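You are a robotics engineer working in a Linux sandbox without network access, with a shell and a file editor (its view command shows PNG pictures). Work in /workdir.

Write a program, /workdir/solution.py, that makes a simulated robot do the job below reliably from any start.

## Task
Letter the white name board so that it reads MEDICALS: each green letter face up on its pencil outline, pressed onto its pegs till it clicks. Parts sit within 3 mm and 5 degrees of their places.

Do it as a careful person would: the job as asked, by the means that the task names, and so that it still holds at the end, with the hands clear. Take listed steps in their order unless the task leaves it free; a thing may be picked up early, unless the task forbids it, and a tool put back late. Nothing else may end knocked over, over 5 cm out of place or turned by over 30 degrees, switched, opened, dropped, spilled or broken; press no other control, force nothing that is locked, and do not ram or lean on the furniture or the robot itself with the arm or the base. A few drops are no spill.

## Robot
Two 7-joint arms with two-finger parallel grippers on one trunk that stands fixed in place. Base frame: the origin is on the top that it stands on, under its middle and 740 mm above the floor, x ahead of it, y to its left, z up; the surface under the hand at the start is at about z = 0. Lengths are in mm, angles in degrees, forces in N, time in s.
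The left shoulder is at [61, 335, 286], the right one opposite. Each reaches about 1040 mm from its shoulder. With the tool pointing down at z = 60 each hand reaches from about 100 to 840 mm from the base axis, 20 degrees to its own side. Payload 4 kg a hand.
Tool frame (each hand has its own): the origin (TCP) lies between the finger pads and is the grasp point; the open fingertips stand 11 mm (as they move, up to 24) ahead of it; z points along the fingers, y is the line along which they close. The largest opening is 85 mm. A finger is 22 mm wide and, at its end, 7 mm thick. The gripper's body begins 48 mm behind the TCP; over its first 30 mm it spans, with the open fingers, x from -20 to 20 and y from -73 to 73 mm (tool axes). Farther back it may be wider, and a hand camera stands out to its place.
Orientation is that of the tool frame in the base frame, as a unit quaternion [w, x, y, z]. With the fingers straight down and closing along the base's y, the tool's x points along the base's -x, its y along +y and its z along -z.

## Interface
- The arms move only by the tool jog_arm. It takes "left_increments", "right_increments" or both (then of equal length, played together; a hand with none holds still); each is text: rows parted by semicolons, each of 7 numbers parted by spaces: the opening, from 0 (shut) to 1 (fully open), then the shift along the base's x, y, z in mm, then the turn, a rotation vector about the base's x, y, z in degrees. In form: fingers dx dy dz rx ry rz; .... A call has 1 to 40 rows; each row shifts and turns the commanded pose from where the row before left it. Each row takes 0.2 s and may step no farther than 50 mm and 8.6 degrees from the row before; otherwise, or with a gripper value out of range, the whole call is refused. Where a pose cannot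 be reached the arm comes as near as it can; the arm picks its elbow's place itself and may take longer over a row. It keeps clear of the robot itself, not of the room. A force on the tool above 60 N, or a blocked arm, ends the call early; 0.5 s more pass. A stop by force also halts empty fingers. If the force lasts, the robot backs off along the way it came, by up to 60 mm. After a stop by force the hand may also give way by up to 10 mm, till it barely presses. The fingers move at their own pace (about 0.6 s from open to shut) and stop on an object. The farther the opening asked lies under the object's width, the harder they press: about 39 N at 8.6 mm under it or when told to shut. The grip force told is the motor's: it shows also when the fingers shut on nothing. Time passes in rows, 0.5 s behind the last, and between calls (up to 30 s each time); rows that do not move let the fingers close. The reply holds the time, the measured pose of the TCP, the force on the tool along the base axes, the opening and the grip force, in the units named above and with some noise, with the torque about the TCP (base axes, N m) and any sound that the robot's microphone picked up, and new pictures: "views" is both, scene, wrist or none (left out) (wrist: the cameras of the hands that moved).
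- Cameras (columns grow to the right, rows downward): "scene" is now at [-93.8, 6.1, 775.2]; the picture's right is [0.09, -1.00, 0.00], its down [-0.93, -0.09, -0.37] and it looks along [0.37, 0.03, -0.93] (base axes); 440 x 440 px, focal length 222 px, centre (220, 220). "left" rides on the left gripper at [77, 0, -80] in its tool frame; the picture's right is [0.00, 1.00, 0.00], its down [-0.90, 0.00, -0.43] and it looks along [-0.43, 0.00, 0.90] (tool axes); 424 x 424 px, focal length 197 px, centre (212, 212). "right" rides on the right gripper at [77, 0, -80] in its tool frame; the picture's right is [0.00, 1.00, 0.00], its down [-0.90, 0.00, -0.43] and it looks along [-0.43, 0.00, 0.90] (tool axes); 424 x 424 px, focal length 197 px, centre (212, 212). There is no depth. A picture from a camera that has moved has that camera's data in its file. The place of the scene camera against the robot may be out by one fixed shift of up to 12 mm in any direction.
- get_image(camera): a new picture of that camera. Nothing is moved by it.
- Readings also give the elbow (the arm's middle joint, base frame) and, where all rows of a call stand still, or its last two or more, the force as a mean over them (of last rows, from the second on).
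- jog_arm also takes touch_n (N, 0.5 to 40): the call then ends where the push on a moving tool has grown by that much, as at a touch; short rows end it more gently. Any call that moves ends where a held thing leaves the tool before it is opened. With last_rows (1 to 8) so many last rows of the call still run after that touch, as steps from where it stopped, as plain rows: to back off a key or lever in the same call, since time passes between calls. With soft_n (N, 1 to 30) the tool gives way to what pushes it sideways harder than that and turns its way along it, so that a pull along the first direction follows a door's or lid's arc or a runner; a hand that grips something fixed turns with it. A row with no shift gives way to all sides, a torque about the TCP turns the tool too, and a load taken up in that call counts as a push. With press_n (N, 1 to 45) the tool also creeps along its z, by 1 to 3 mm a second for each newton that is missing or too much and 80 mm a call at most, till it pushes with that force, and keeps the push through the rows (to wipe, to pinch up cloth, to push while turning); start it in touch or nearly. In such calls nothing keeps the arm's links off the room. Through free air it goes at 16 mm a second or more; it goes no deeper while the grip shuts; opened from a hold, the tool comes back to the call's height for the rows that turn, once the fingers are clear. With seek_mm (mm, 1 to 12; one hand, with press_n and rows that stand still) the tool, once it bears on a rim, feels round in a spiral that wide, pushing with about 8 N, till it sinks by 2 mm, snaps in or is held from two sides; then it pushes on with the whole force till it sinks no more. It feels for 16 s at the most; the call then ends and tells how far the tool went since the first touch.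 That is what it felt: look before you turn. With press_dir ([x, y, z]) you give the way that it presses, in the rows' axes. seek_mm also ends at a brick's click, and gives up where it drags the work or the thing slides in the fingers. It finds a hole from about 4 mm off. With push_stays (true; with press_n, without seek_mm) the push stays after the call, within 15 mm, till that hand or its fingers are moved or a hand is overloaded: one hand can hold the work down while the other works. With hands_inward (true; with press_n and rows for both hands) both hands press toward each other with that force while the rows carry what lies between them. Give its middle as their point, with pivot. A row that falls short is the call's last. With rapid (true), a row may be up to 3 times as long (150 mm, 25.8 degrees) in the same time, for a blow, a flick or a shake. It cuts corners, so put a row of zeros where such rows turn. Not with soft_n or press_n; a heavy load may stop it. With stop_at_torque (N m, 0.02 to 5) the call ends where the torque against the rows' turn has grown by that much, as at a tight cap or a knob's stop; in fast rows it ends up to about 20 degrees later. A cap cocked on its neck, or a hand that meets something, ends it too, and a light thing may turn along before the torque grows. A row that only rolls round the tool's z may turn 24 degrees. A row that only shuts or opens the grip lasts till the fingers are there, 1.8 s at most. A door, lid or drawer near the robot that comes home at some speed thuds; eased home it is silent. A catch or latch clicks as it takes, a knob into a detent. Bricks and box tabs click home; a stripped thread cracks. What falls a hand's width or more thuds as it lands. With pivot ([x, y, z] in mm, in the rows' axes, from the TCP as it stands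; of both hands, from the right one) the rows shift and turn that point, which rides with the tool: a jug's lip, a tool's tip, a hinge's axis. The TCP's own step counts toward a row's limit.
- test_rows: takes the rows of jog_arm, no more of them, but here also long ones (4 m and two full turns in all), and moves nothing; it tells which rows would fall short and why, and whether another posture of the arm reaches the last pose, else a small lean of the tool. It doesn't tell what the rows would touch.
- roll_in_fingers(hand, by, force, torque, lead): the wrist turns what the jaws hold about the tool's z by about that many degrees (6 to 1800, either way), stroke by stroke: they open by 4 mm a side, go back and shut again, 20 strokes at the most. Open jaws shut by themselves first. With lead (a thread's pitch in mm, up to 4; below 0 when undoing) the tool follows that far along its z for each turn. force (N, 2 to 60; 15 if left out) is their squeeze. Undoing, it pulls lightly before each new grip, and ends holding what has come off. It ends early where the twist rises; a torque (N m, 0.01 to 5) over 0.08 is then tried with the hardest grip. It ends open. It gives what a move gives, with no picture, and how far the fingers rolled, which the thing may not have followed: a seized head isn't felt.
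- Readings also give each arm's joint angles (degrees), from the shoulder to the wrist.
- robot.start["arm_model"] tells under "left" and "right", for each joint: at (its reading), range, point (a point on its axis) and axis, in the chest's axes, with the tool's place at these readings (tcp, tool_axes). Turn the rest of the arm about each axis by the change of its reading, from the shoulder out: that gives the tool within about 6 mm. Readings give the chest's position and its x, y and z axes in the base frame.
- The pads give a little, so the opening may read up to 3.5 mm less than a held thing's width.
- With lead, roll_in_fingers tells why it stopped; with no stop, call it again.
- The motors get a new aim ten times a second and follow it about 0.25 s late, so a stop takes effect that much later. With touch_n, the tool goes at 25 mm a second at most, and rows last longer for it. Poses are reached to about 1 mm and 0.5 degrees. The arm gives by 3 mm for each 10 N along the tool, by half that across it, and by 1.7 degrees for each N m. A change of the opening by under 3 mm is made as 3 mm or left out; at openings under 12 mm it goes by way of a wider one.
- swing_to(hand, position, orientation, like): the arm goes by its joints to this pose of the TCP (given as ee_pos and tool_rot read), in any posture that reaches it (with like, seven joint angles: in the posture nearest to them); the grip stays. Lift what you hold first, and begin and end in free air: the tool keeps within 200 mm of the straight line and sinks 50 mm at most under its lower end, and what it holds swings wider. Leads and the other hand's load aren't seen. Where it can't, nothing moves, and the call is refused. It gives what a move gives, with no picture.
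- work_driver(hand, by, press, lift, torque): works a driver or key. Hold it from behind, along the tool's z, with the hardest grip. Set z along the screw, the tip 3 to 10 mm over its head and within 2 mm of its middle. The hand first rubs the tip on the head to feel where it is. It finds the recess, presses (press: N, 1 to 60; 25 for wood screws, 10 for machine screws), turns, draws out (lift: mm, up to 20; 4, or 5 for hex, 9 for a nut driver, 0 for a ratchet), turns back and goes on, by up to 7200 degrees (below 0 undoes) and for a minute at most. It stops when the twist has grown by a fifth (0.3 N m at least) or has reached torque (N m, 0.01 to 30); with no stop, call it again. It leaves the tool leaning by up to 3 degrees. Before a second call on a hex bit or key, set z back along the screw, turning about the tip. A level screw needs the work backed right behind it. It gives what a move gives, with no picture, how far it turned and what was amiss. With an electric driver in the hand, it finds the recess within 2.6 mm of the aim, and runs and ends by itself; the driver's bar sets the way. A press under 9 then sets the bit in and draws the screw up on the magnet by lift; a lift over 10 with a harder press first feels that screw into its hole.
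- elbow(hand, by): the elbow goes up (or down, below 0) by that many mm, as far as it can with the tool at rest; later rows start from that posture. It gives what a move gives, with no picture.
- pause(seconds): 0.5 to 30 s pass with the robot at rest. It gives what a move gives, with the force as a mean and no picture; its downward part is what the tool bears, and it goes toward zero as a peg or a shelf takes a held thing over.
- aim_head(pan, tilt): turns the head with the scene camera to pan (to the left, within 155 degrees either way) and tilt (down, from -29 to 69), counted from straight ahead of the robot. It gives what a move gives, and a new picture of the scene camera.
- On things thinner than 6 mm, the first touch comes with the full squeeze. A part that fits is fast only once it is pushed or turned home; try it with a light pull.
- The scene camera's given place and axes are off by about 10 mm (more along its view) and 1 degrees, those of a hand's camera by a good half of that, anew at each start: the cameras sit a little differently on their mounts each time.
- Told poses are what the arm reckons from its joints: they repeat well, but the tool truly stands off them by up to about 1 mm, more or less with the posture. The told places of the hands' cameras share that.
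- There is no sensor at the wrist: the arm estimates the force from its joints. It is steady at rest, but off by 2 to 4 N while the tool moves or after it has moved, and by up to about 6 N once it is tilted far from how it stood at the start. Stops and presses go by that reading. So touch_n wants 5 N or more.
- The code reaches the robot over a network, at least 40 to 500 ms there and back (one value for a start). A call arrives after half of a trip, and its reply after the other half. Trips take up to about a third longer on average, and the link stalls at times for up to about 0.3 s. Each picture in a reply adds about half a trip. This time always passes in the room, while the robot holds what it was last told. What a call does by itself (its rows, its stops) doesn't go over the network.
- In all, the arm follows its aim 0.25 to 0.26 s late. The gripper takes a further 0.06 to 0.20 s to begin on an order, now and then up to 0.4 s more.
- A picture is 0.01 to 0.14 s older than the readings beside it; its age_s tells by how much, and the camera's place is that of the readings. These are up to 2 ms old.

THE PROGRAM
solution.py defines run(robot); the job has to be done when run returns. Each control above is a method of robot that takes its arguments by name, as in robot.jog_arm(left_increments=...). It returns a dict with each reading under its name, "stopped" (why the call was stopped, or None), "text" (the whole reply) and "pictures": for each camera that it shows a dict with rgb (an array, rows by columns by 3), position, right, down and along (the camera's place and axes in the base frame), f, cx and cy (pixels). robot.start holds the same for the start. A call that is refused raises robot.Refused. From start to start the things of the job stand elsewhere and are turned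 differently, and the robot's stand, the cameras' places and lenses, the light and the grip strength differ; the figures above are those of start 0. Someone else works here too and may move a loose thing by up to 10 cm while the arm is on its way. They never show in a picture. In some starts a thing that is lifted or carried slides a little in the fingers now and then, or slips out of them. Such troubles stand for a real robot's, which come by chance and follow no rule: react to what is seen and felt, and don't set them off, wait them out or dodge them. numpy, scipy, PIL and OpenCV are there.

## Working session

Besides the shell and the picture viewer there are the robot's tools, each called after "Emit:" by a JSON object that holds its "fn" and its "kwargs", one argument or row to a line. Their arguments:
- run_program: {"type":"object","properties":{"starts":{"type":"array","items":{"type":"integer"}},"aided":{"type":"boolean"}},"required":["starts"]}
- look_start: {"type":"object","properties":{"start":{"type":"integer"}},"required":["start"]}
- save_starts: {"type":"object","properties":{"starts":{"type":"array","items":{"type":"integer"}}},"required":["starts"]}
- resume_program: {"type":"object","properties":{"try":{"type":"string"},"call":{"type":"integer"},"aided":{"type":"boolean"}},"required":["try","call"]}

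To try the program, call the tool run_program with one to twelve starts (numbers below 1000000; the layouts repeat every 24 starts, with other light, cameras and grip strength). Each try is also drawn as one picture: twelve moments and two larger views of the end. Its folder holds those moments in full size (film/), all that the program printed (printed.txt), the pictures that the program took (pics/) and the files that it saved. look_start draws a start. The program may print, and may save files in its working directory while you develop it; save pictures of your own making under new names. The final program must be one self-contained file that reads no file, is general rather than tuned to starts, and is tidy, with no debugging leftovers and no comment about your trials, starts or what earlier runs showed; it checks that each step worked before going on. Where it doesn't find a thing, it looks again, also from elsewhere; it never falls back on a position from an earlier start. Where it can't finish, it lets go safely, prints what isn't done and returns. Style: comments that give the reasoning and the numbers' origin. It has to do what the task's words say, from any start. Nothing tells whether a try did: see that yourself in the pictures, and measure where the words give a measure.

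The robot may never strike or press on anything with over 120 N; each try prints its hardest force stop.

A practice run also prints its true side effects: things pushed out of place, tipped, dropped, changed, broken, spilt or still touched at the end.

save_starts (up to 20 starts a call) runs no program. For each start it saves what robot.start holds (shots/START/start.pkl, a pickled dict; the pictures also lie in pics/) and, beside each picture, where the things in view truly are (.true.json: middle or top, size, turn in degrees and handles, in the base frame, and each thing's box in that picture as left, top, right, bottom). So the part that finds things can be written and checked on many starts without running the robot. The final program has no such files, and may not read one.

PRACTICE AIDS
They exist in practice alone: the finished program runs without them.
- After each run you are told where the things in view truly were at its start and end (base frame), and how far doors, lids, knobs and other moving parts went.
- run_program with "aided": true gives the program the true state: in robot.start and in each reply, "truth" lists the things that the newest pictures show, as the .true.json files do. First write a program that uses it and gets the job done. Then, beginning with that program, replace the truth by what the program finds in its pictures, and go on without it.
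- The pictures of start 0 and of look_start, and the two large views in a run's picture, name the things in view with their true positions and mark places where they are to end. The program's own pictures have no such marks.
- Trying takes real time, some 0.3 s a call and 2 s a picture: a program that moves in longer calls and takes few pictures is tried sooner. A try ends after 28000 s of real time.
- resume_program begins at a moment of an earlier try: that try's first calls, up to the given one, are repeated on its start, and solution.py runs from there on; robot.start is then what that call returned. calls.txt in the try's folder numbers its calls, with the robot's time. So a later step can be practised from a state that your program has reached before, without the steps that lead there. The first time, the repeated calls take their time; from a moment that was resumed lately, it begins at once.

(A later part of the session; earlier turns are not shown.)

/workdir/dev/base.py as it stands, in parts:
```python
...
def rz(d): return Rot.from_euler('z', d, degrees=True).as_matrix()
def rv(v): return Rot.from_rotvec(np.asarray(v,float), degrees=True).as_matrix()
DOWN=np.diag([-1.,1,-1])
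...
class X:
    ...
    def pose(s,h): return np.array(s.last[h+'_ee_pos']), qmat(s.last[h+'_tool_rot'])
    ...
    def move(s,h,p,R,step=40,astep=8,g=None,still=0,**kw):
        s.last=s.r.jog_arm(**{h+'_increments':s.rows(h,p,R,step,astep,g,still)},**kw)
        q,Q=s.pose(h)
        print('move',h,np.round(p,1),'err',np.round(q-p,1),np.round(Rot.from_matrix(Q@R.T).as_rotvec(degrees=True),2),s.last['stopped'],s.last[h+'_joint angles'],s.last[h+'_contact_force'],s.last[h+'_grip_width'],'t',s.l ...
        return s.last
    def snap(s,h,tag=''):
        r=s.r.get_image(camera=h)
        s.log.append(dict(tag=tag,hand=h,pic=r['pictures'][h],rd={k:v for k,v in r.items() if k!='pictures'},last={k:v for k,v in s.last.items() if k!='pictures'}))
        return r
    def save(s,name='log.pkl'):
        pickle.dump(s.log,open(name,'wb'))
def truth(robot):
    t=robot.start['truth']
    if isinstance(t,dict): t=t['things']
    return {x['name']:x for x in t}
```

View /workdir/dev/v.png

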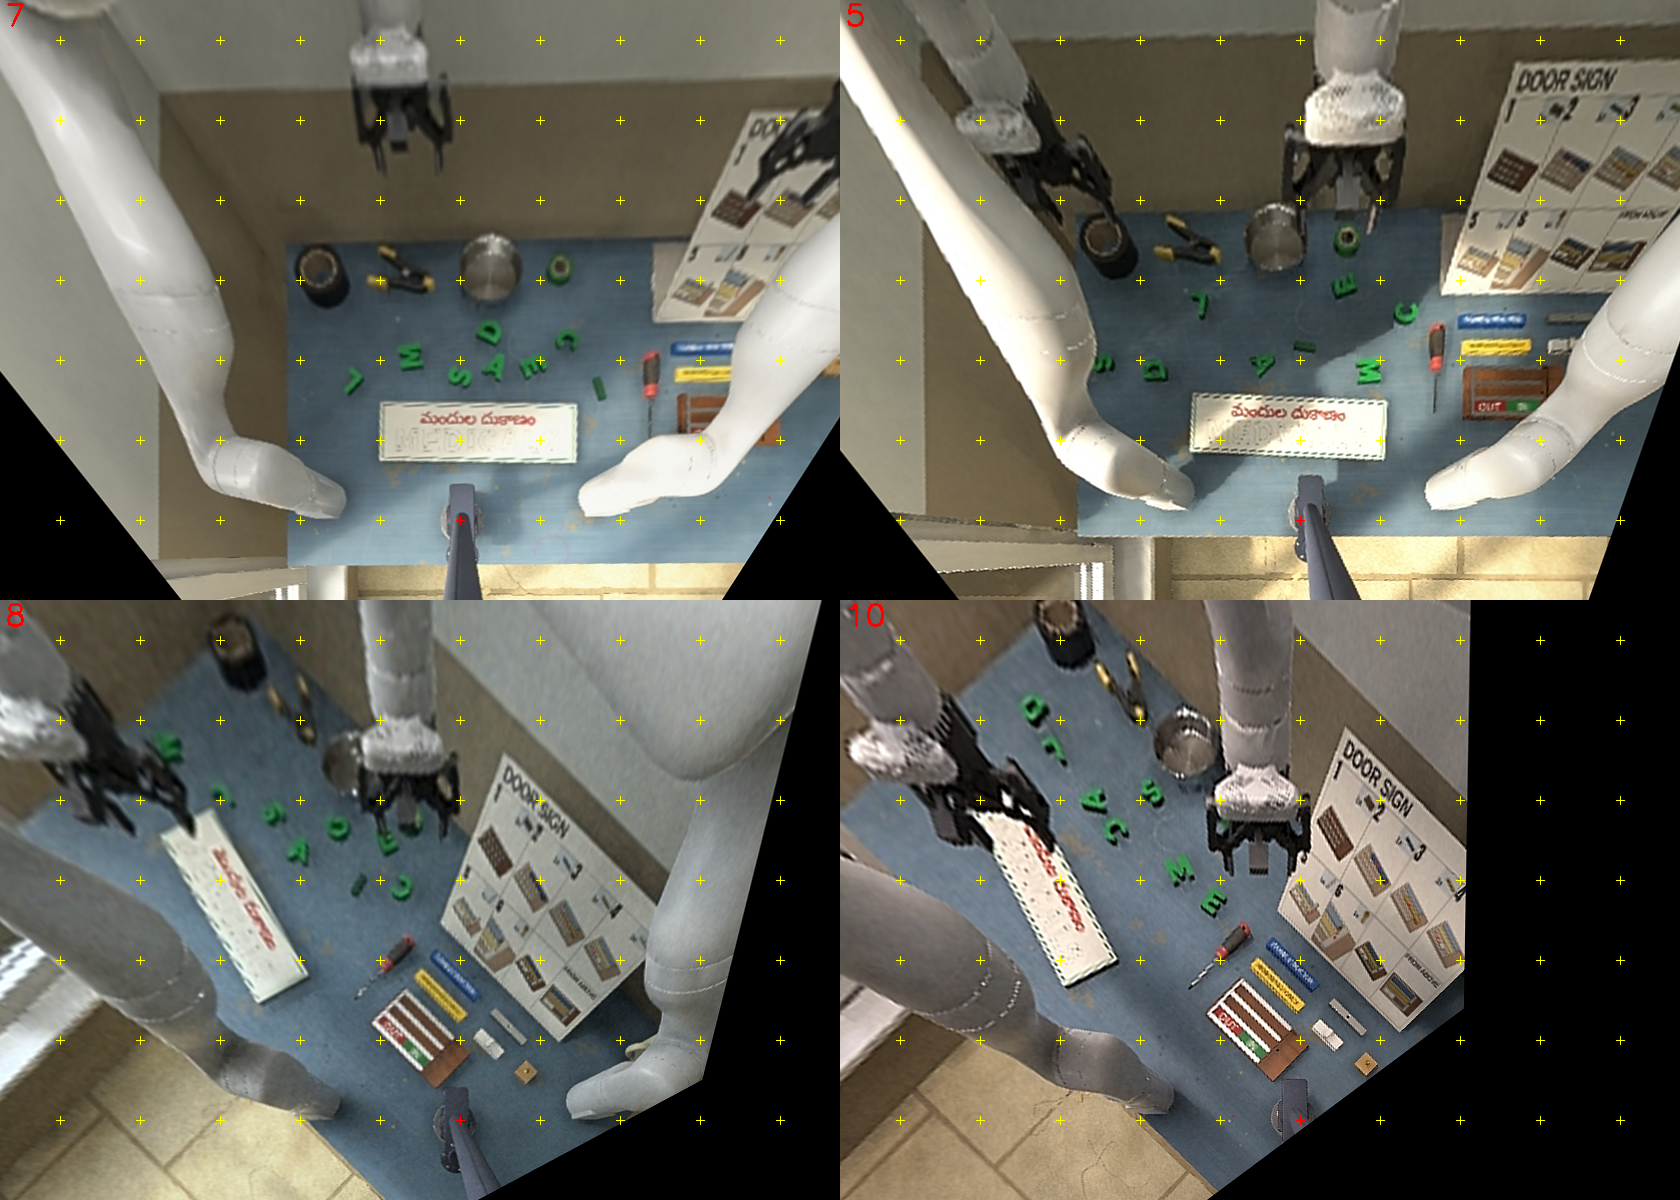

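```bash
cd /workdir; python3 - <<'E'
import json,pickle,numpy as np
for s in (2,4,8):
    for t in json.load(open(f'shots/{s}/pics/000_scene.true.json'))['things']:
        if not t['name'].startswith('letter'): print(s,t)
for s in (0,1,8):
    d=pickle.load(open(f'shots/{s}/start.pkl','rb'))
    for h in ('left','right'):
        m=d['arm_model'][h]; P=np.array(m['point']); 
        print(s,h,P[:2].tolist(),np.linalg.norm(P[3]-P[1]).round(1),np.linalg.norm(P[5]-P[3]).round(1),np.linalg.norm(np.array(m['tcp'])-P[5]).round(1), m['axis'][0])
E
cat > dev/e2.py <<'E'
def run(robot):
    x=X(robot)
    T=truth(robot)
    b=T['name board']; c=np.array(b['centre']); B=rz(b['yaw'])
    for h in ('right','left'):
        home,_=x.pose(h); home=np.array([400,330 if h=='left' else -330,300])
        x.move(h,home,DOWN)
    for h in ('right','left'):
        sg=1 if h=='right' else -1
        for u,z,yaw,tilt in [(0,200,0,0),(150,130,0,25),(50,110,0,25),(-50,110,0,25),(-150,110,0,25),(-100,60,45,0),(0,60,90,0),(100,120,90,20),(100,60,90,0),(0,200,135,0),(100,60,135,0),(-100,70,135,-12),(-100,110,90,15),(0,100,45,-10)]:
            R=rz(yaw*sg)@rv([0,tilt,0])@DOWN
            p=c+B@np.array([u,-10,0]); 
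            p[2]=18
            # put the camera above the point
            cam=R@np.array([77,0,-80]); p[:2]-=cam[:2]*(0.9 if tilt>0 else 0.3); p[2]=z
            x.move(h,p,R,still=2); x.snap(h,'board')
            print('   elbow',x.last[h+'_elbow'])
        p,R=x.pose(h); p[2]=250; x.move(h,p,R)
        x.move(h,np.array([400,330 if h=='left' else -330,300]),DOWN)
    x.save()
E
cat dev/base.py dev/e2.py > solution.py
```

```text
2 {'name': 'name board', 'centre': [251.0, -33.0, 13.0], 'size': [470.0, 140.0, 25.0], 'yaw': 85.0, 'tilt': 0, 'foot_top_z': [0.0, 25.0], 'box': [165, 230, 288, 280]}
2 {'name': 'cross screwdriver', 'centre': [348.0, -305.0, 15.0], 'size': [204.0, 34.0, 31.0], 'yaw': -180.0, 'tilt': 0, 'foot_top_z': [0.0, 31.0], 'handles': [[405.0, -305.0, 15.0]], 'box': [287, 213, 296, 259]}
2 {'name': 'name slat', 'centre': [468.0, -440.0, 6.0], 'size': [159.0, 31.0, 11.0], 'yaw': -90.0, 'tilt': 0, 'foot_top_z': [0.0, 11.0], 'box': [301, 210, 338, 218]}
2 {'name': 'hours slat', 'centre': [406.0, -450.0, 6.0], 'size': [159.0, 31.0, 11.0], 'yaw': -90.0, 'tilt': 0, 'foot_top_z': [0.0, 11.0], 'box': [305, 222, 344, 230]}
2 {'name': 'leaflet', 'centre': [632.0, -530.0, 133.0], 'size': [420.0, 193.0, 265.0], 'yaw': -90.0, 'tilt': 0, 'foot_top_z': [0.0, 265.0], 'box': [285, 133, 410, 205]}
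2 {'name': 'insulating tape', 'centre': [660.0, -90.0, 10.0], 'size': [62.0, 62.0, 19.0], 'yaw': 90.0, 'tilt': 0, 'foot_top_z': [0.0, 19.0], 'box': [235, 172, 248, 184]}
2 {'name': 'steel parts dish', 'centre': [640.0, 80.0, 21.0], 'size': [150.0, 146.0, 42.0], 'yaw': 90.0, 'tilt': 0, 'foot_top_z': [0.0, 42.0], 'box': [192, 163, 223, 189]}
2 {'name': 'door sign board', 'centre': [293.0, -490.0, 12.0], 'size': [230.0, 124.0, 24.0], 'yaw': -90.0, 'tilt': 0, 'foot_top_z': [0.0, 24.0], 'box': [309, 234, 375, 267]}
4 {'name': 'name board', 'centre': [223.0, 19.0, 13.0], 'size': [470.0, 140.0, 25.0], 'yaw': -93.0, 'tilt': 0, 'foot_top_z': [0.0, 25.0], 'box': [178, 188, 299, 249]}
4 {'name': 'spring clamp', 'centre': [620.0, 231.0, 12.0], 'size': [152.0, 43.0, 23.0], 'yaw': -110.0, 'tilt': 2, 'foot_top_z': [-1.0, 25.0], 'handles': [[612.0, 273.0, 12.0]], 'box': [200, 125, 223, 145]}
4 {'name': 'duct tape', 'centre': [590.0, 430.0, 24.0], 'size': [115.0, 115.0, 48.0], 'yaw': 90.0, 'tilt': 0, 'foot_top_z': [0.0, 48.0], 'box': [157, 117, 183, 143]}
4 {'name': 'insulating tape', 'centre': [610.0, -140.0, 10.0], 'size': [62.0, 62.0, 19.0], 'yaw': 90.0, 'tilt': 0, 'foot_top_z': [0.0, 19.0], 'box': [280, 144, 295, 157]}
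4 {'name': 'steel parts dish', 'centre': [590.0, 30.0, 21.0], 'size': [150.0, 146.0, 42.0], 'yaw': 90.0, 'tilt': 0, 'foot_top_z': [0.0, 42.0], 'box': [236, 130, 268, 158]}
4 {'name': 'cross screwdriver', 'centre': [298.0, -355.0, 15.0], 'size': [204.0, 34.0, 31.0], 'yaw': -180.0, 'tilt': 0, 'foot_top_z': [0.0, 31.0], 'handles': [[355.0, -355.0, 15.0]], 'box': [329, 196, 339, 244]}
4 {'name': 'name slat', 'centre': [418.0, -490.0, 6.0], 'size': [159.0, 31.0, 11.0], 'yaw': -90.0, 'tilt': 0, 'foot_top_z': [0.0, 11.0], 'box': [345, 195, 386, 209]}
4 {'name': 'leaflet', 'centre': [582.0, -580.0, 133.0], 'size': [420.0, 193.0, 265.0], 'yaw': -90.0, 'tilt': 0, 'foot_top_z': [0.0, 265.0], 'box': [336, 107, 440, 202]}
8 {'name': 'name board', 'centre': [536.0, 535.0, 13.0], 'size': [470.0, 140.0, 25.0], 'yaw': -150.0, 'tilt': 0, 'foot_top_z': [0.0, 25.0], 'box': [180, 193, 207, 247]}
8 {'name': 'cross screwdriver', 'centre': [384.0, 175.0, 15.0], 'size': [204.0, 34.0, 31.0], 'yaw': 135.0, 'tilt': 0, 'foot_top_z': [0.0, 31.0], 'handles': [[424.0, 135.0, 15.0]], 'box': [217, 249, 253, 262]}
8 {'name': 'name slat', 'centre': [373.0, -6.0, 6.0], 'size': [159.0, 31.0, 11.0], 'yaw': -135.0, 'tilt': 0, 'foot_top_z': [0.0, 11.0], 'box': [257, 259, 276, 289]}
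8 {'name': 'hours slat', 'centre': [322.0, 31.0, 6.0], 'size': [159.0, 31.0, 11.0], 'yaw': -135.0, 'tilt': 0, 'foot_top_z': [0.0, 11.0], 'box': [247, 264, 266, 296]}
8 {'name': 'leaflet', 'centre': [425.0, -185.0, 133.0], 'size': [420.0, 193.0, 265.0], 'yaw': -135.0, 'tilt': 0, 'foot_top_z': [0.0, 265.0], 'box': [267, 214, 380, 337]}
8 {'name': 'door sign board', 'centre': [214.0, 83.0, 12.0], 'size': [230.0, 124.0, 24.0], 'yaw': -135.0, 'tilt': 0, 'foot_top_z': [0.0, 24.0], 'box': [218, 267, 261, 325]}
8 {'name': 'end bar', 'centre': [243.0, -137.0, 8.0], 'size': [17.0, 112.0, 16.0], 'yaw': -45.0, 'tilt': 0, 'foot_top_z': [0.0, 16.0], 'box': [278, 298, 295, 327]}
8 {'name': 'insulating tape', 'centre': [757.0, 106.0, 10.0], 'size': [62.0, 62.0, 19.0], 'yaw': 45.0, 'tilt': 0, 'foot_top_z': [0.0, 19.0]}
0 left [[60.0, 330.0, -128.3], [61.0, 335.3, 0.0]] 420.8 314.4 309.5 [0.0, 0.0, -1.0]
0 right [[60.0, -330.0, -128.3], [55.9, -333.5, 0.0]] 420.9 314.4 309.5 [0.0, 0.0, 1.0]
1 left [[60.0, 330.0, -128.3], [63.7, 333.9, 0.0]] 420.8 314.4 309.5 [0.0, 0.0, -1.0]
1 right [[60.0, -330.0, -128.3], [60.0, -335.4, 0.0]] 420.8 314.5 309.5 [0.0, 0.0, 1.0]
8 left [[60.0, 330.0, -128.3], [61.6, 335.1, 0.0]] 420.9 314.4 309.5 [0.0, 0.0, -1.0]
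8 right [[60.0, -330.0, -128.3], [63.9, -333.7, 0.0]] 420.8 314.4 309.5 [0.0, 0.0, 1.0]
```

Emit:
{"fn": "run_program", "kwargs": {
  "starts": [11,2],
  "aided": true
}}

```text
start 11: the program ran to its end; ended at 91 s after 62 calls; force stops 0; side effects: none; picture: runs/005_start11/film.png
truly, at the start (base frame, mm): name board middle [263.0, 112.0, 13.0], turned -91.0 degrees; letter m middle [409.0, 177.0, 8.0], turned -25.0 degrees; letter e middle [348.0, -172.0, 8.0], turned 116.0 degrees; letter d middle [495.0, 338.0, 8.0], turned -90.0 degrees; letter i middle [494.0, -102.0, 7.0], turned 178.0 degrees; letter c middle [600.0, -151.0, 8.0], turned -109.0 degrees; letter a middle [427.0, 88.0, 8.0], turned -69.0 degrees; letter l middle [423.0, 392.0, 8.0], turned 88.0 degrees; letter s middle [427.0, -44.0, 8.0], turned -57.0 degrees; cross screwdriver middle [348.0, -255.0, 15.0], turned -180.0 degrees; name slat middle [468.0, -390.0, 6.0], turned -90.0 degrees; hours slat middle [406.0, -400.0, 6.0], turned -90.0 degrees; insulating tape middle [660.0, -40.0, 10.0], turned 90.0 degrees; leaflet middle [632.0, -480.0, 133.0], turned -90.0 degrees; door sign board middle [293.0, -440.0, 12.0], turned -90.0 degrees; steel parts dish middle [640.0, 130.0, 21.0], turned 90.0 degrees
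truly, at the end (base frame, mm): name board middle [263.0, 112.0, 13.0], turned -91.0 degrees; letter m middle [409.0, 177.0, 8.0], turned -25.0 degrees; letter e middle [348.0, -172.0, 8.0], turned 116.0 degrees; letter d middle [495.0, 338.0, 8.0], turned -90.0 degrees; letter i middle [494.0, -102.0, 7.0], turned 178.0 degrees; letter c middle [600.0, -151.0, 8.0], turned -109.0 degrees; letter a middle [427.0, 88.0, 8.0], turned -69.0 degrees; letter l middle [423.0, 392.0, 8.0], turned 88.0 degrees; letter s middle [427.0, -44.0, 8.0], turned -57.0 degrees; cross screwdriver middle [348.0, -255.0, 15.0], turned -180.0 degrees; hours slat middle [406.0, -400.0, 6.0], turned -90.0 degrees; name slat middle [468.0, -390.0, 6.0], turned -90.0 degrees; door sign board middle [293.0, -440.0, 12.0], turned -90.0 degrees; leaflet middle [632.0, -480.0, 133.0], turned -90.0 degrees; shutter middle [406.0, -570.0, 11.0], turned -90.0 degrees; end bar middle [468.0, -575.0, 8.0], turned 0.0 degrees

   elbow [351.0, 224.1, 571.0]
move left [284.5  62.2 110. ] err [-0.3  0.7 -0.1] [-0.34 -0.04  0.07] None [8.0, 44.0, -44.9, 103.9, 12.5, 60.2, 123.8] [1.2, 1.9, -0.3] 85.1 t 55.0
   elbow [347.1, 297.0, 592.1]
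move left [286.3 162.2 110. ] err [-0.3  0.   0.2] [0.14 0.07 0.09] None [-6.0, 39.9, -45.9, 113.2, 14.7, 59.1, 132.3] [1.4, 2.0, -0.2] 85.1 t 57.5
   elbow [324.0, 365.0, 612.2]
move left [288.  262.2 110. ] err [ 0.  -0.3  0. ] [0.14 0.07 0.09] None [-20.6, 36.7, -44.5, 118.6, 17.9, 59.5, 144.3] [0.1, 0.1, -1.1] 85.1 t 59.9
   elbow [289.0, 424.0, 626.1]
move left [271.1 195.8  60. ] err [ 0.1 -0.1  0. ] [-0.21  0.09 -0.03] None [0.2, 30.2, -41.9, 140.1, 51.5, 25.2, 138.4] [0.2, 1.6, 0.3] 85.1 t 63.1
   elbow [268.1, 336.1, 652.1]
move left [253.   89.1  60. ] err [ 0.3 -0.2  0.1] [-0.16 -0.   -0.  ] None [13.3, 39.6, -53.2, 129.7, 55.6, 38.2, 161.8] [1.1, 2.1, -0.3] 85.1 t 66.1
   elbow [318.9, 277.1, 613.0]
move left [251.3 -28.3 120. ] err [0.5 0.  0.1] [ 0.03  0.01 -0.08] None [38.5, 50.4, -52.0, 90.5, 39.6, 81.0, 169.1] [-1.2, 1.7, 0.4] 85.1 t 68.8
   elbow [316.1, 136.0, 558.1]
move left [251.3 -10.9  60. ] err [-0.2  0.3  0.5] [ 0.08 -0.41 -0.16] None [22.9, 49.7, -59.4, 114.8, 57.5, 51.7, 155.5] [0.1, 2.4, -0.1] 85.1 t 71.3
   elbow [355.9, 213.9, 562.0]
move left [236.7  95.8 200. ] err [ 0.  -0.6 -0.8] [0.19 0.45 0.28] None [8.8, 75.6, -124.1, 120.3, 58.2, 109.9, 175.4] [-0.8, 1.3, -0.1] 85.1 t 74.6
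   elbow [463.8, 282.8, 395.9]
move left [234.9  -4.1  60. ] err [-0.6 -0.2  0.3] [ 0.03 -0.36 -0.23] None [24.1, 99.5, -115.4, 117.3, 87.1, 117.1, 175.3] [0.4, 2.3, 0.0] 85.1 t 77.5
   elbow [446.0, 173.0, 221.7]
move left [235.2 192.7  70. ] err [ -0.7 -16.8  -0.8] [ 0.3  -0.92  0.45] None [-3.7, 106.2, -132.4, 141.5, 66.5, 117.4, 175.1] [0.3, 1.4, 0.4] 85.1 t 79.9
   elbow [462.9, 372.1, 173.0]
move left [254.7 163.9 110. ] err [ 0.7 -0.5  0. ] [0.03 0.4  0.05] None [2.8, 72.7, -99.7, 125.9, 60.5, 98.7, 139.8] [-0.2, 1.0, 0.0] 85.1 t 83.1
   elbow [460.1, 324.0, 417.1]
move left [272.   93.1 100. ] err [-0.9  0.8  0.3] [-0.16  0.38 -0.13] None [-2.9, 67.1, -98.5, 135.0, 77.7, 78.9, 91.6] [1.5, 1.2, 0.4] 85.1 t 86.3
   elbow [444.1, 362.0, 456.0]
move left [271.1  93.9 250. ] err [ 0.2 -0.3 -0.3] [ 0.11 -0.05 -0.1 ] None [-9.5, 55.3, -118.2, 119.0, 55.9, 90.8, 105.7] [0.5, 0.7, -0.7] 85.1 t 88.8
move left [400 330 300] err [0.4 0.9 0.7] [ 0.23 -0.23  0.  ] None [-52.5, 52.1, -112.3, 100.7, 48.2, 100.4, 120.2] [0.8, 1.1, -0.2] 85.1 t 91.2

start 2: the program ran to its end; ended at 76 s after 62 calls; force stops 0; side effects: none; picture: runs/005_start2/film.png
truly, at the start (base frame, mm): name board middle [251.0, -33.0, 13.0], turned 85.0 degrees; letter m middle [531.0, -101.0, 8.0], turned -169.0 degrees; letter e middle [400.0, -118.0, 8.0], turned -93.0 degrees; letter d middle [412.0, 359.0, 8.0], turned -6.0 degrees; letter i middle [454.0, -238.0, 7.0], turned 131.0 degrees; letter c middle [442.0, -23.0, 8.0], turned -54.0 degrees; letter a middle [412.0, 77.0, 8.0], turned -148.0 degrees; letter l middle [280.0, 282.0, 8.0], turned -149.0 degrees; letter s middle [487.0, 269.0, 8.0], turned -137.0 degrees; cross screwdriver middle [348.0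, -305.0, 15.0], turned -180.0 degrees; name slat middle [468.0, -440.0, 6.0], turned -90.0 degrees; hours slat middle [406.0, -450.0, 6.0], turned -90.0 degrees; leaflet middle [632.0, -530.0, 133.0], turned -90.0 degrees; insulating tape middle [660.0, -90.0, 10.0], turned 90.0 degrees; steel parts dish middle [640.0, 80.0, 21.0], turned 90.0 degrees; door sign board middle [293.0, -490.0, 12.0], turned -90.0 degrees
truly, at the end (base frame, mm): name board middle [251.0, -33.0, 13.0], turned 85.0 degrees; letter m middle [531.0, -101.0, 8.0], turned -169.0 degrees; letter e middle [400.0, -118.0, 8.0], turned -93.0 degrees; letter d middle [412.0, 359.0, 8.0], turned -6.0 degrees; letter i middle [454.0, -238.0, 7.0], turned 131.0 degrees; letter c middle [442.0, -23.0, 8.0], turned -54.0 degrees; letter a middle [412.0, 77.0, 8.0], turned -148.0 degrees; letter l middle [280.0, 282.0, 8.0], turned -149.0 degrees; letter s middle [487.0, 269.0, 8.0], turned -137.0 degrees; cross screwdriver middle [348.0, -305.0, 15.0], turned -180.0 degrees; hours slat middle [406.0, -450.0, 6.0], turned -90.0 degrees; name slat middle [468.0, -440.0, 6.0], turned -90.0 degrees; door sign board middle [293.0, -490.0, 12.0], turned -90.0 degrees; leaflet middle [632.0, -530.0, 133.0], turned -90.0 degrees; spring clamp middle [670.0, 281.0, 12.0], turned -110.0 degrees; duct tape middle [640.0, 480.0, 24.0], turned 90.0 degrees
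.6, 0.8, -0.3] 85.1 t 46.2
   elbow [371.9, 273.1, 562.0]
move left [289.  -83.7 110. ] err [ 0.1 -0.3 -0.1] [-0.04  0.07  0.36] None [24.6, 55.0, -47.4, 81.1, 16.3, 69.5, 111.0] [-1.1, 1.5, -0.5] 85.1 t 48.1
   elbow [374.1, 194.1, 531.0]
move left [ 280.3 -183.3  110. ] err [ 0.4  0.2 -0.2] [-0.14  0.07 -0.09] None [37.2, 62.1, -45.7, 61.5, 16.6, 77.7, 108.2] [0.1, 0.7, 0.2] 85.1 t 50.0
   elbow [358.9, 111.8, 487.0]
move left [ 268.6 -149.8   60. ] err [-0.2  0.1  0.3] [ 0.04  0.11 -0.18] None [41.9, 53.6, -44.6, 87.8, 42.5, 56.7, 126.2] [1.2, -1.1, 0.5] 85.1 t 52.7
   elbow [315.0, 111.3, 539.1]
move left [261. -57.  60.] err [ 0.3 -0.  -0.1] [-0.24 -0.08 -0.  ] None [28.4, 51.1, -55.3, 106.1, 53.3, 53.0, 160.6] [-0.8, -0.2, -1.4] 85.1 t 55.1
   elbow [349.1, 182.9, 554.0]
move left [269.7  25.3 120. ] err [0.6 0.1 0.2] [ 0.19 -0.01  0.08] None [29.8, 48.4, -55.7, 98.8, 41.8, 78.7, 169.0] [0.4, -0.9, 0.5] 85.1 t 57.0
   elbow [334.0, 182.1, 569.0]
move left [269.7  42.6  60. ] err [ 0.2 -0.2 -0.5] [ 0.24  0.24 -0.  ] None [13.6, 48.6, -61.3, 120.8, 59.4, 49.8, 158.3] [-0.7, -0.3, 0.5] 85.1 t 58.9
   elbow [365.3, 264.9, 569.1]
move left [244.6 -50.2 200. ] err [  1.7  11.2 -15.8] [-0.21 -0.09  5.31] None [26.4, 82.9, -120.2, 102.4, 75.4, 117.4, 175.5] [-0.5, 1.0, 0.4] 85.1 t 61.6
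   elbow [440.0, 158.0, 343.1]
move left [253.3  49.4  60. ] err [ 0.2  0.5 -0.4] [-0.08 -0.41  0.18] None [16.1, 99.9, -116.4, 124.2, 83.6, 117.5, 175.3] [0.0, -0.3, -0.5] 85.1 t 64.4
   elbow [462.9, 228.8, 219.0]
move left [ 232.7 -153.    70. ] err [ 19.5 200.8 -10.6] [ 8.38 -8.77  0.21] None [16.5, 99.9, -116.3, 124.0, 83.7, 117.4, 175.2] [-0.1, -0.4, -0.3] 85.1 t 66.2
   elbow [463.0, 226.0, 219.1]
move left [ 252.2 -181.8  110. ] err [-0.6  1.   0. ] [0.03 0.06 0.17] None [47.2, 76.7, -85.3, 60.1, 71.5, 106.9, 162.0] [0.2, -0.4, 0.4] 85.1 t 68.7
   elbow [345.9, 37.9, 388.9]
move left [280.  -52.9 100. ] err [0.  0.  0.5] [-0.11 -0.15 -0.35] None [16.7, 67.0, -88.1, 113.0, 79.6, 78.4, 95.9] [-0.4, -0.5, 0.0] 85.1 t 71.5
   elbow [431.8, 230.9, 456.0]
move left [280.  -52.9 250. ] err [ 0.5 -0.3  0.2] [-0.05 -0.09  0.15] None [14.1, 55.2, -101.2, 99.8, 63.7, 90.4, 107.0] [0.1, -0.4, -0.4] 85.1 t 73.3
move left [400 330 300] err [ -4.6 -16.9  -2.2] [-0.11 -0.11 -2.29] stopped in row 11 (left hand): the arm was blocked (upper arm on something outside); the commanded pose is now the measured one [-49.6, 53.1, -113.4, 101.8, 48.4, 100.7, 118.1] [-0.9, 0.3, -0.4] 85.1 t 76.3
```

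```bash
cd /workdir; cat > dev/ba.py <<'E'
import pickle, numpy as np, cv2, sys
from scipy.spatial.transform import Rotation as Rot
from scipy.optimize import least_squares
from scipy.ndimage import map_coordinates
np.set_printoptions(precision=3,suppress=True,linewidth=170)
def rz(d): return Rot.from_euler('z', d, degrees=True).as_matrix()
def camR(p):
    R=np.stack([p['right'],p['down'],p['along']],1); U,_,V=np.linalg.svd(R); return U@V
def project(p,cal,P):
    R=camR(p); c=p['position']+R@cal[:3]; R=R@Rot.from_rotvec(cal[3:6],degrees=True).as_matrix()
    d=(P-c)@R; xy=d[...,:2]/d[...,2:3]
    r2=(xy**2).sum(-1,keepdims=True)
    xy=xy*(1+cal[7]*r2)
    return xy*(p['f']+cal[6])+np.array([p['cx'],p['cy']])-.5
def bw(b,Q):
    Q=np.asarray(Q,float)
    if Q.shape[-1]==2: Q=np.concatenate([Q,0*Q[...,:1]],-1)
    return Q@rz(b[3]).T+b[:3]
def ortho(p,cal,b,res=.25,ext=(245,80),z=0):
    xs=np.arange(-ext[0],ext[0],res)+res/2; ys=np.arange(ext[1],-ext[1],-res)-res/2
    X,Y=np.meshgrid(xs,ys); uv=project(p,cal,bw(b,np.stack([X,Y,0*X+z],-1))).astype('f4')
    return cv2.remap(p['rgb'],uv[...,0],uv[...,1],cv2.INTER_CUBIC),uv
if __name__=='__main__':
    L=pickle.load(open('runs/005_start11/log.pkl','rb'))
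    b=np.array([263,112,18,-91.])
    ims=[ortho(L[i]['pic'],np.zeros(8),b,res=.3)[0][:,:,::-1] for i in (0,2,15)]
    cv2.imwrite('dev/v.png',np.vstack(ims))
    # finger mask from the darkest pixels over all pictures
    M=np.max([l['pic']['rgb'].max(2) for l in L],0)
    cv2.imwrite('dev/v2.png',M)
E
python3 dev/ba.py
```

```text
(no output)
```

View /workdir/dev/v.png

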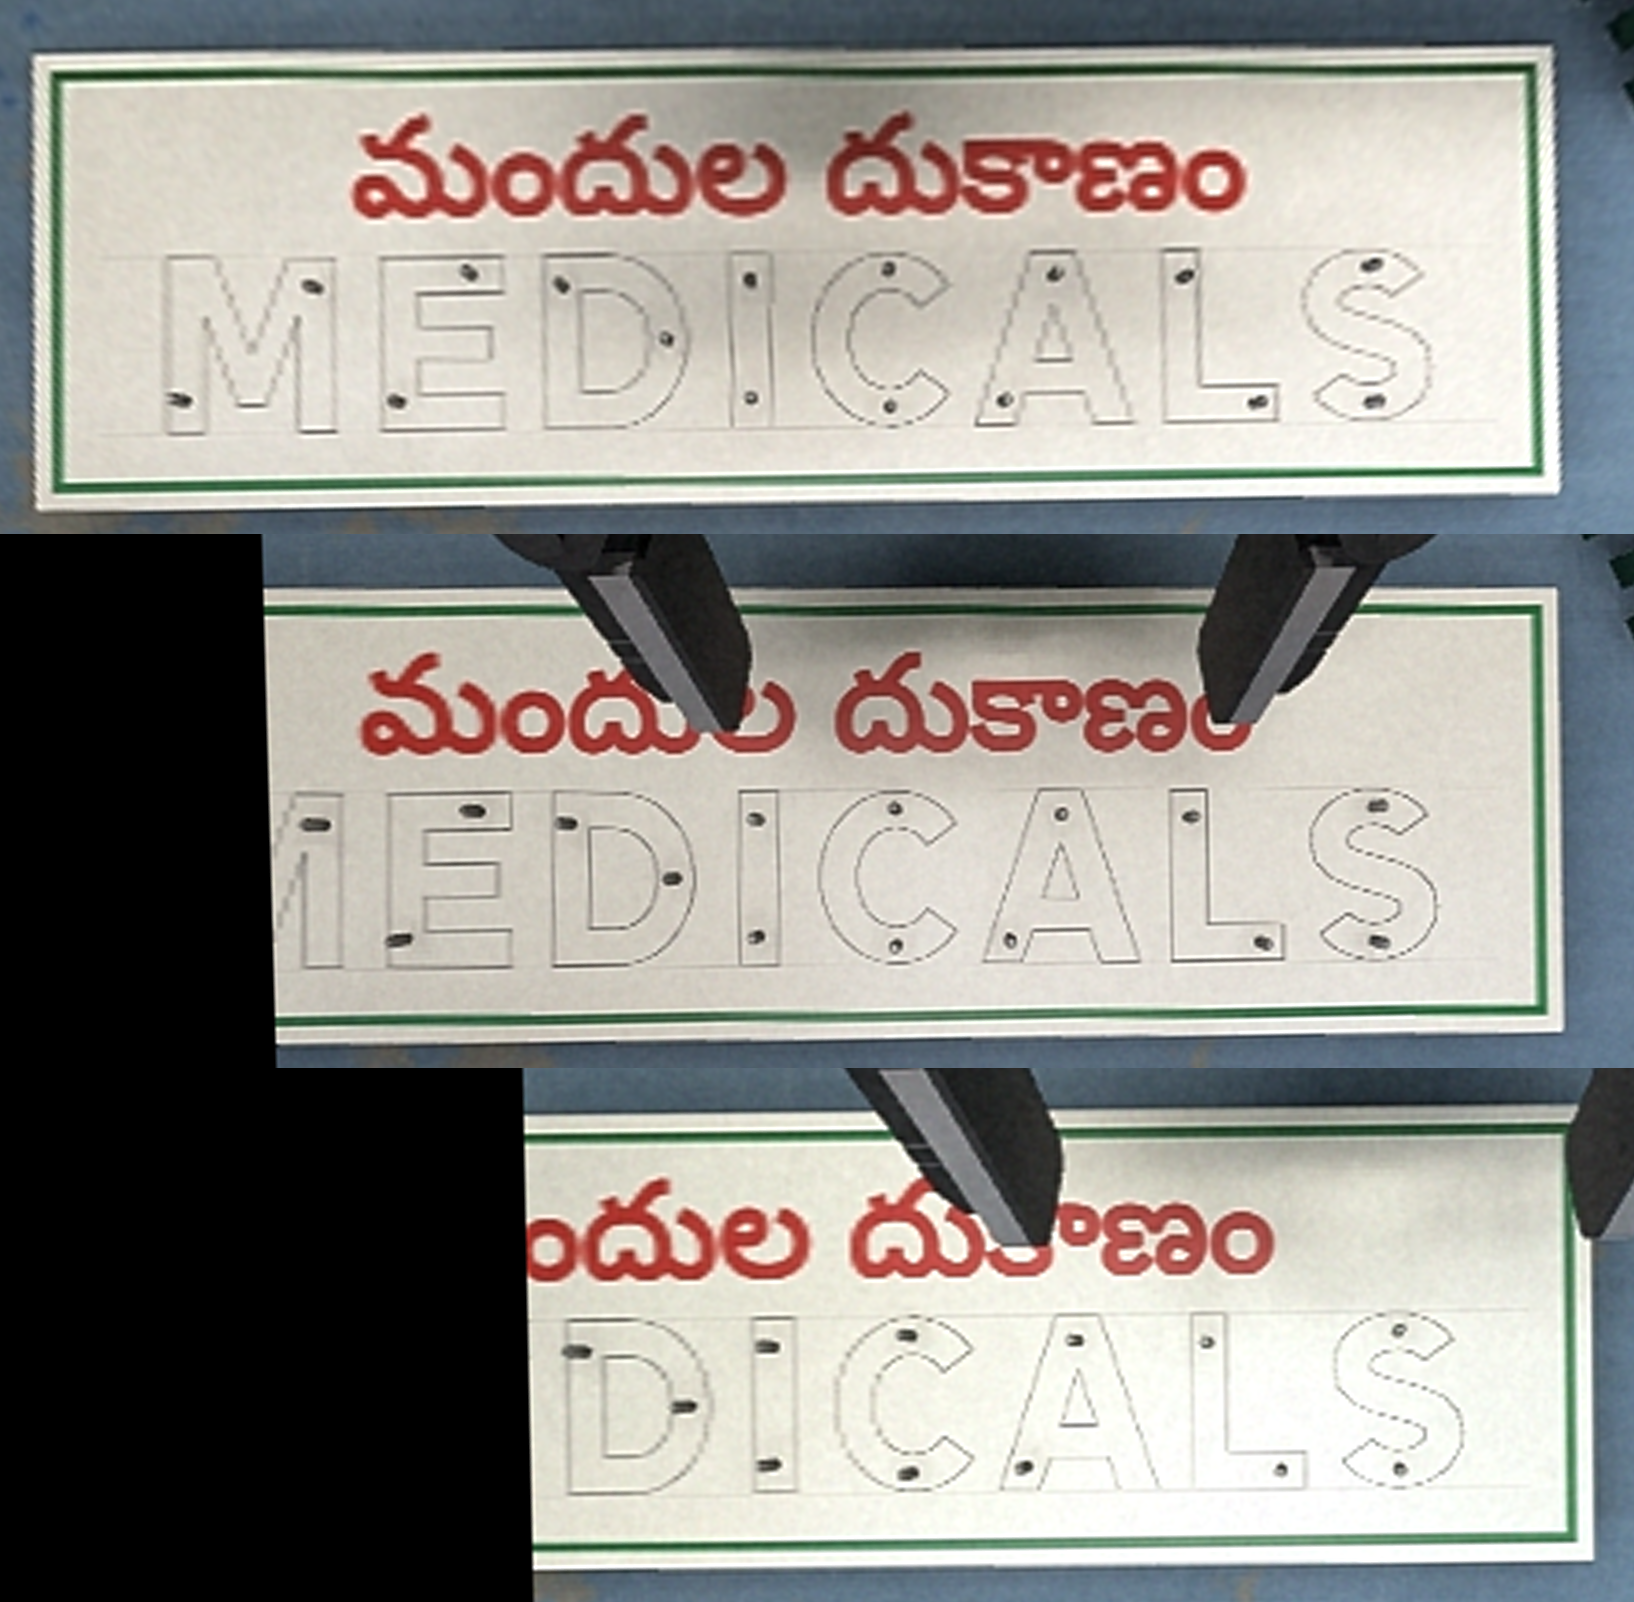

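```bash
cd /workdir; cat > dev/ba2.py <<'E'
from ba import *
def band_pts(a,bb):
    Q=[];N=[]
    for s in (1,-1):
        for x in np.arange(-220,221,4): Q.append((x,s*bb)); N.append((0,s))
        for y in np.arange(-56,57,2): Q.append((s*a,y)); N.append((s,0))
    return np.array(Q,float),np.array(N,float)
def measure(p,cal,b,Q,N,W):
    t=np.arange(-W,W+.01,.25)
    P=Q[:,None]+N[:,None]*t[None,:,None]
    uv=project(p,cal,bw(b,P))
    im=p['rgb'].astype('f4')
    ch=[map_coordinates(im[...,k],[uv[...,1],uv[...,0]],order=1,cval=np.nan) for k in range(3)]
    R,G,B=ch
    g=(G-np.maximum(R,B))/(G+30)
    k=np.argmax(np.nan_to_num(g,nan=-1),1); gm=g[np.arange(len(g)),k]
    ok=np.isfinite(g).all(1)&(gm>.12)
    if W>5:
        tt=t[k]
    else:
        lin=R**2.2 if GAMMA else R
        w0=lin[:,:3].mean(1); w1=lin[:,-3:].mean(1)
        base=w0[:,None]+(w1-w0)[:,None]*np.linspace(0,1,len(t))
        d=np.clip(1-lin/base-.15,0,None)
        tt=(d*t).sum(1)/(d.sum(1)+1e-9)
        ok&=(np.abs(w0-w1)<.25*w0)&(R[:,0]>90)&(R[:,-1]>90)
    obs=project(p,cal,bw(b,Q+N*tt[:,None]))
    T=np.stack([-N[:,1],N[:,0]],1)
    d=project(p,cal,bw(b,Q+T))-project(p,cal,bw(b,Q)); n=np.stack([-d[:,1],d[:,0]],1); n/=np.linalg.norm(n,axis=1)[:,None]
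    return ok,obs,n
GAMMA=False
def solve(L,b0,free_f=True,perview=False):
    x=np.zeros(8+4+2+(6*len(L) if perview else 0)); x[8:12]=b0; x[12:14]=(228,63)
    def cal(x,i):
        c=x[:8].copy()
        if perview: c[:6]+=x[14+6*i:20+6*i]
        return c
    for W in (14,10,6,4,4,4):
        Q,N=band_pts(*x[12:14])
        M=[measure(l['pic'],cal(x,i),x[8:12],Q,N,W) for i,l in enumerate(L)]
        def res(x,sep=False):
            Q,N=band_pts(*x[12:14])
            r=[((project(l['pic'],cal(x,i),bw(x[8:12],Q[ok]))-obs[ok])*n[ok]).sum(1) for i,(l,(ok,obs,n)) in enumerate(zip(L,M))]
            if sep: return r
            pri=[x[:3]/20,x[3:6]/2,x[6:7]*(0.01 if free_f else 100),x[7:8]*(1 if free_f else 1e4)]
            if perview: pri.append(x[14:]*np.tile([1,1,1,5,5,5],len(L)))
            return np.concatenate(r+pri)
        x=least_squares(res,x,loss='soft_l1',f_scale=.3,max_nfev=15).x
    r=res(x,True)
    print('cal',x[:8],'board',x[8:12],'band',x[12:14]); print(' mad',np.array([np.median(np.abs(a)) for a in r]))
    if perview: print(x[14:].reshape(-1,6))
    return x,[cal(x,i) for i in range(len(L))]
if __name__=='__main__':
    for f,b0 in (('runs/005_start11/log.pkl',(263,112,18,-91)),('runs/005_start2/log.pkl',(251,-33,18,85))):
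        A=pickle.load(open(f,'rb'))
        for h in ('right','left'):
            L=[l for l in A if l['hand']==h]
            solve(L,b0); solve(L,b0,False)
E
cd dev; ln -sf ../runs runs; ln -sf ../shots shots; time python3 ba2.py
```

```text
cal [ 0.659  1.88  -7.336 -0.311 -0.759 -0.095  0.337 -0.001] board [262.304 113.14   18.637 -90.577] band [227.686  62.81 ]
 mad [0.123 0.12  0.138 0.119 0.123 0.089 0.083 0.08  0.129 0.133 0.098 0.214 0.15  0.067]
cal [ 0.669  1.918 -7.3   -0.296 -0.749 -0.092  0.    -0.   ] board [262.28  113.208  18.545 -90.578] band [227.86   62.899]
 mad [0.118 0.126 0.144 0.124 0.125 0.099 0.084 0.107 0.137 0.161 0.097 0.183 0.164 0.068]
cal [ 0.565  1.362 -5.73  -0.022  0.122  0.117 -0.07   0.001] board [263.296 113.409  18.058 -90.564] band [228.178  63.078]
 mad [0.1   0.078 0.09  0.127 0.114 0.088 0.232 0.109 0.157 0.16  0.257 0.205 0.134 0.087]
cal [ 0.567  1.356 -5.68  -0.025  0.125  0.117  0.     0.   ] board [263.302 113.427  18.074 -90.564] band [228.148  63.052]
 mad [0.104 0.088 0.089 0.125 0.116 0.074 0.239 0.109 0.17  0.173 0.249 0.2   0.126 0.083]
cal [ 3.186  0.266 -4.903 -0.253 -0.105 -0.282  0.057 -0.001] board [250.797 -31.866  18.793  85.052] band [227.713  62.863]
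 mad [0.132 0.071 0.081 0.124 0.211 0.232 0.081 0.205 0.097 0.072 0.076 0.122 0.145 0.146]
cal [ 3.164  0.316 -4.989 -0.242 -0.096 -0.28  -0.    -0.   ] board [250.797 -31.831  18.803  85.053] band [227.714  62.886]
 mad [0.142 0.065 0.085 0.126 0.225 0.207 0.089 0.202 0.115 0.076 0.073 0.118 0.173 0.142]
cal [-3.819 -6.907  2.3   -0.679  0.367 -0.139  0.122 -0.001] board [250.275 -31.725  17.49   85.075] band [228.127  62.985]
 mad [0.084 0.099 0.062 0.094 0.082 0.05  0.133 0.184 0.104 0.077 0.115 0.092 0.114 0.326]
cal [-3.812 -6.912  2.167 -0.677  0.359 -0.139 -0.    -0.   ] board [250.257 -31.762  17.476  85.075] band [228.187  63.042]
 mad [0.108 0.084 0.069 0.088 0.082 0.04  0.145 0.168 0.098 0.08  0.121 0.113 0.113 0.35 ]/workdir/dev/ba2.py:24: RuntimeWarning: invalid value encountered in divide
  d=np.clip(1-lin/base-.15,0,None)

real	0m11.353s
user	0m21.099s
sys	0m0.263s
```

```bash
cd /workdir/dev; cat > avg.py <<'E'
from ba2 import *
import warnings; warnings.simplefilter('ignore')
res=.2; ext=(220,70)
views=[]
for f,b0 in (('runs/005_start11/log.pkl',(263,112,18,-91)),('runs/005_start2/log.pkl',(251,-33,18,85))):
    A=pickle.load(open(f,'rb'))
    for h in ('right','left'):
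        L=[l for l in A if l['hand']==h]
        fm=np.max([l['pic']['rgb'].max(2) for l in L],0)<150
        x,c=solve(L,b0,False)
        for l,cc in zip(L,c): views.append((l['pic'],cc,x[8:12].copy()))
pickle.dump(views,open('views.pkl','wb'))
def hp(p,cc,b):
    g=p['rgb'][...,0].astype('f4')*.5+p['rgb'][...,1]*.5
    bg=cv2.morphologyEx(g,cv2.MORPH_CLOSE,np.ones((5,5)))
    d=1-g/(cv2.GaussianBlur(bg,(0,0),1)+1)
    valid=cv2.erode((bg>110).astype('u1'),np.ones((5,5)))
    q=dict(p); q['rgb']=np.dstack([d,valid]).astype('f4')
    o,uv=ortho(q,cc,b,res,ext)
    sc=np.sqrt(np.abs(np.gradient(uv[...,0],axis=1)*np.gradient(uv[...,1],axis=0)-np.gradient(uv[...,0],axis=0)*np.gradient(uv[...,1],axis=1)))/res
    return o[...,0],np.clip(o[...,1],0,1)*sc**3
O=[hp(*v) for v in views]
Hs=[np.eye(2,3,dtype='f4') for _ in O]
for it in range(3):
    W=[(cv2.warpAffine(o,H,o.shape[::-1],flags=cv2.INTER_LINEAR|cv2.WARP_INVERSE_MAP),cv2.warpAffine(w,H,o.shape[::-1],flags=cv2.INTER_LINEAR|cv2.WARP_INVERSE_MAP)) for (o,w),H in zip(O,Hs)]
    avg=sum(o*w for o,w in W)/(sum(w for o,w in W)+1e-6)
    if it==2: break
    ref=cv2.GaussianBlur(np.clip(avg,0,.15).astype('f4'),(0,0),2)
    for i,(o,w) in enumerate(O):
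        m=(w>.3*w.max()).astype('u1'); m[:280]=0; m[620:]=0
        try: _,Hs[i]=cv2.findTransformECC(ref,cv2.GaussianBlur(np.clip(o,0,.15),(0,0),2),Hs[i],cv2.MOTION_TRANSLATION,(3,20,1e-4),m,1)
        except Exception as e: pass
    m=np.mean([H[:,2] for H in Hs],0); print(m*res,np.std([H[:,2] for H in Hs],0)*res)
    for H in Hs: H[:,2]-=m
np.save('avg.npy',avg)
im=np.clip(255-avg*1000,0,255).astype('u1')[260:640]
cv2.imwrite('v.png',cv2.resize(np.vstack([im[:,50:1100],im[:,1100:2150]]),None,fx=1.6,fy=1.6,interpolation=cv2.INTER_CUBIC))
E
time python3 avg.py | tail -3
```

```text
 mad [0.108 0.084 0.069 0.088 0.082 0.04  0.145 0.168 0.098 0.08  0.121 0.113 0.113 0.35 ]
[-0.031  0.006] [0.165 0.126]
[ 0. -0.] [0.17  0.129]
real	0m47.738s
user	0m53.086s
sys	0m6.327s
```

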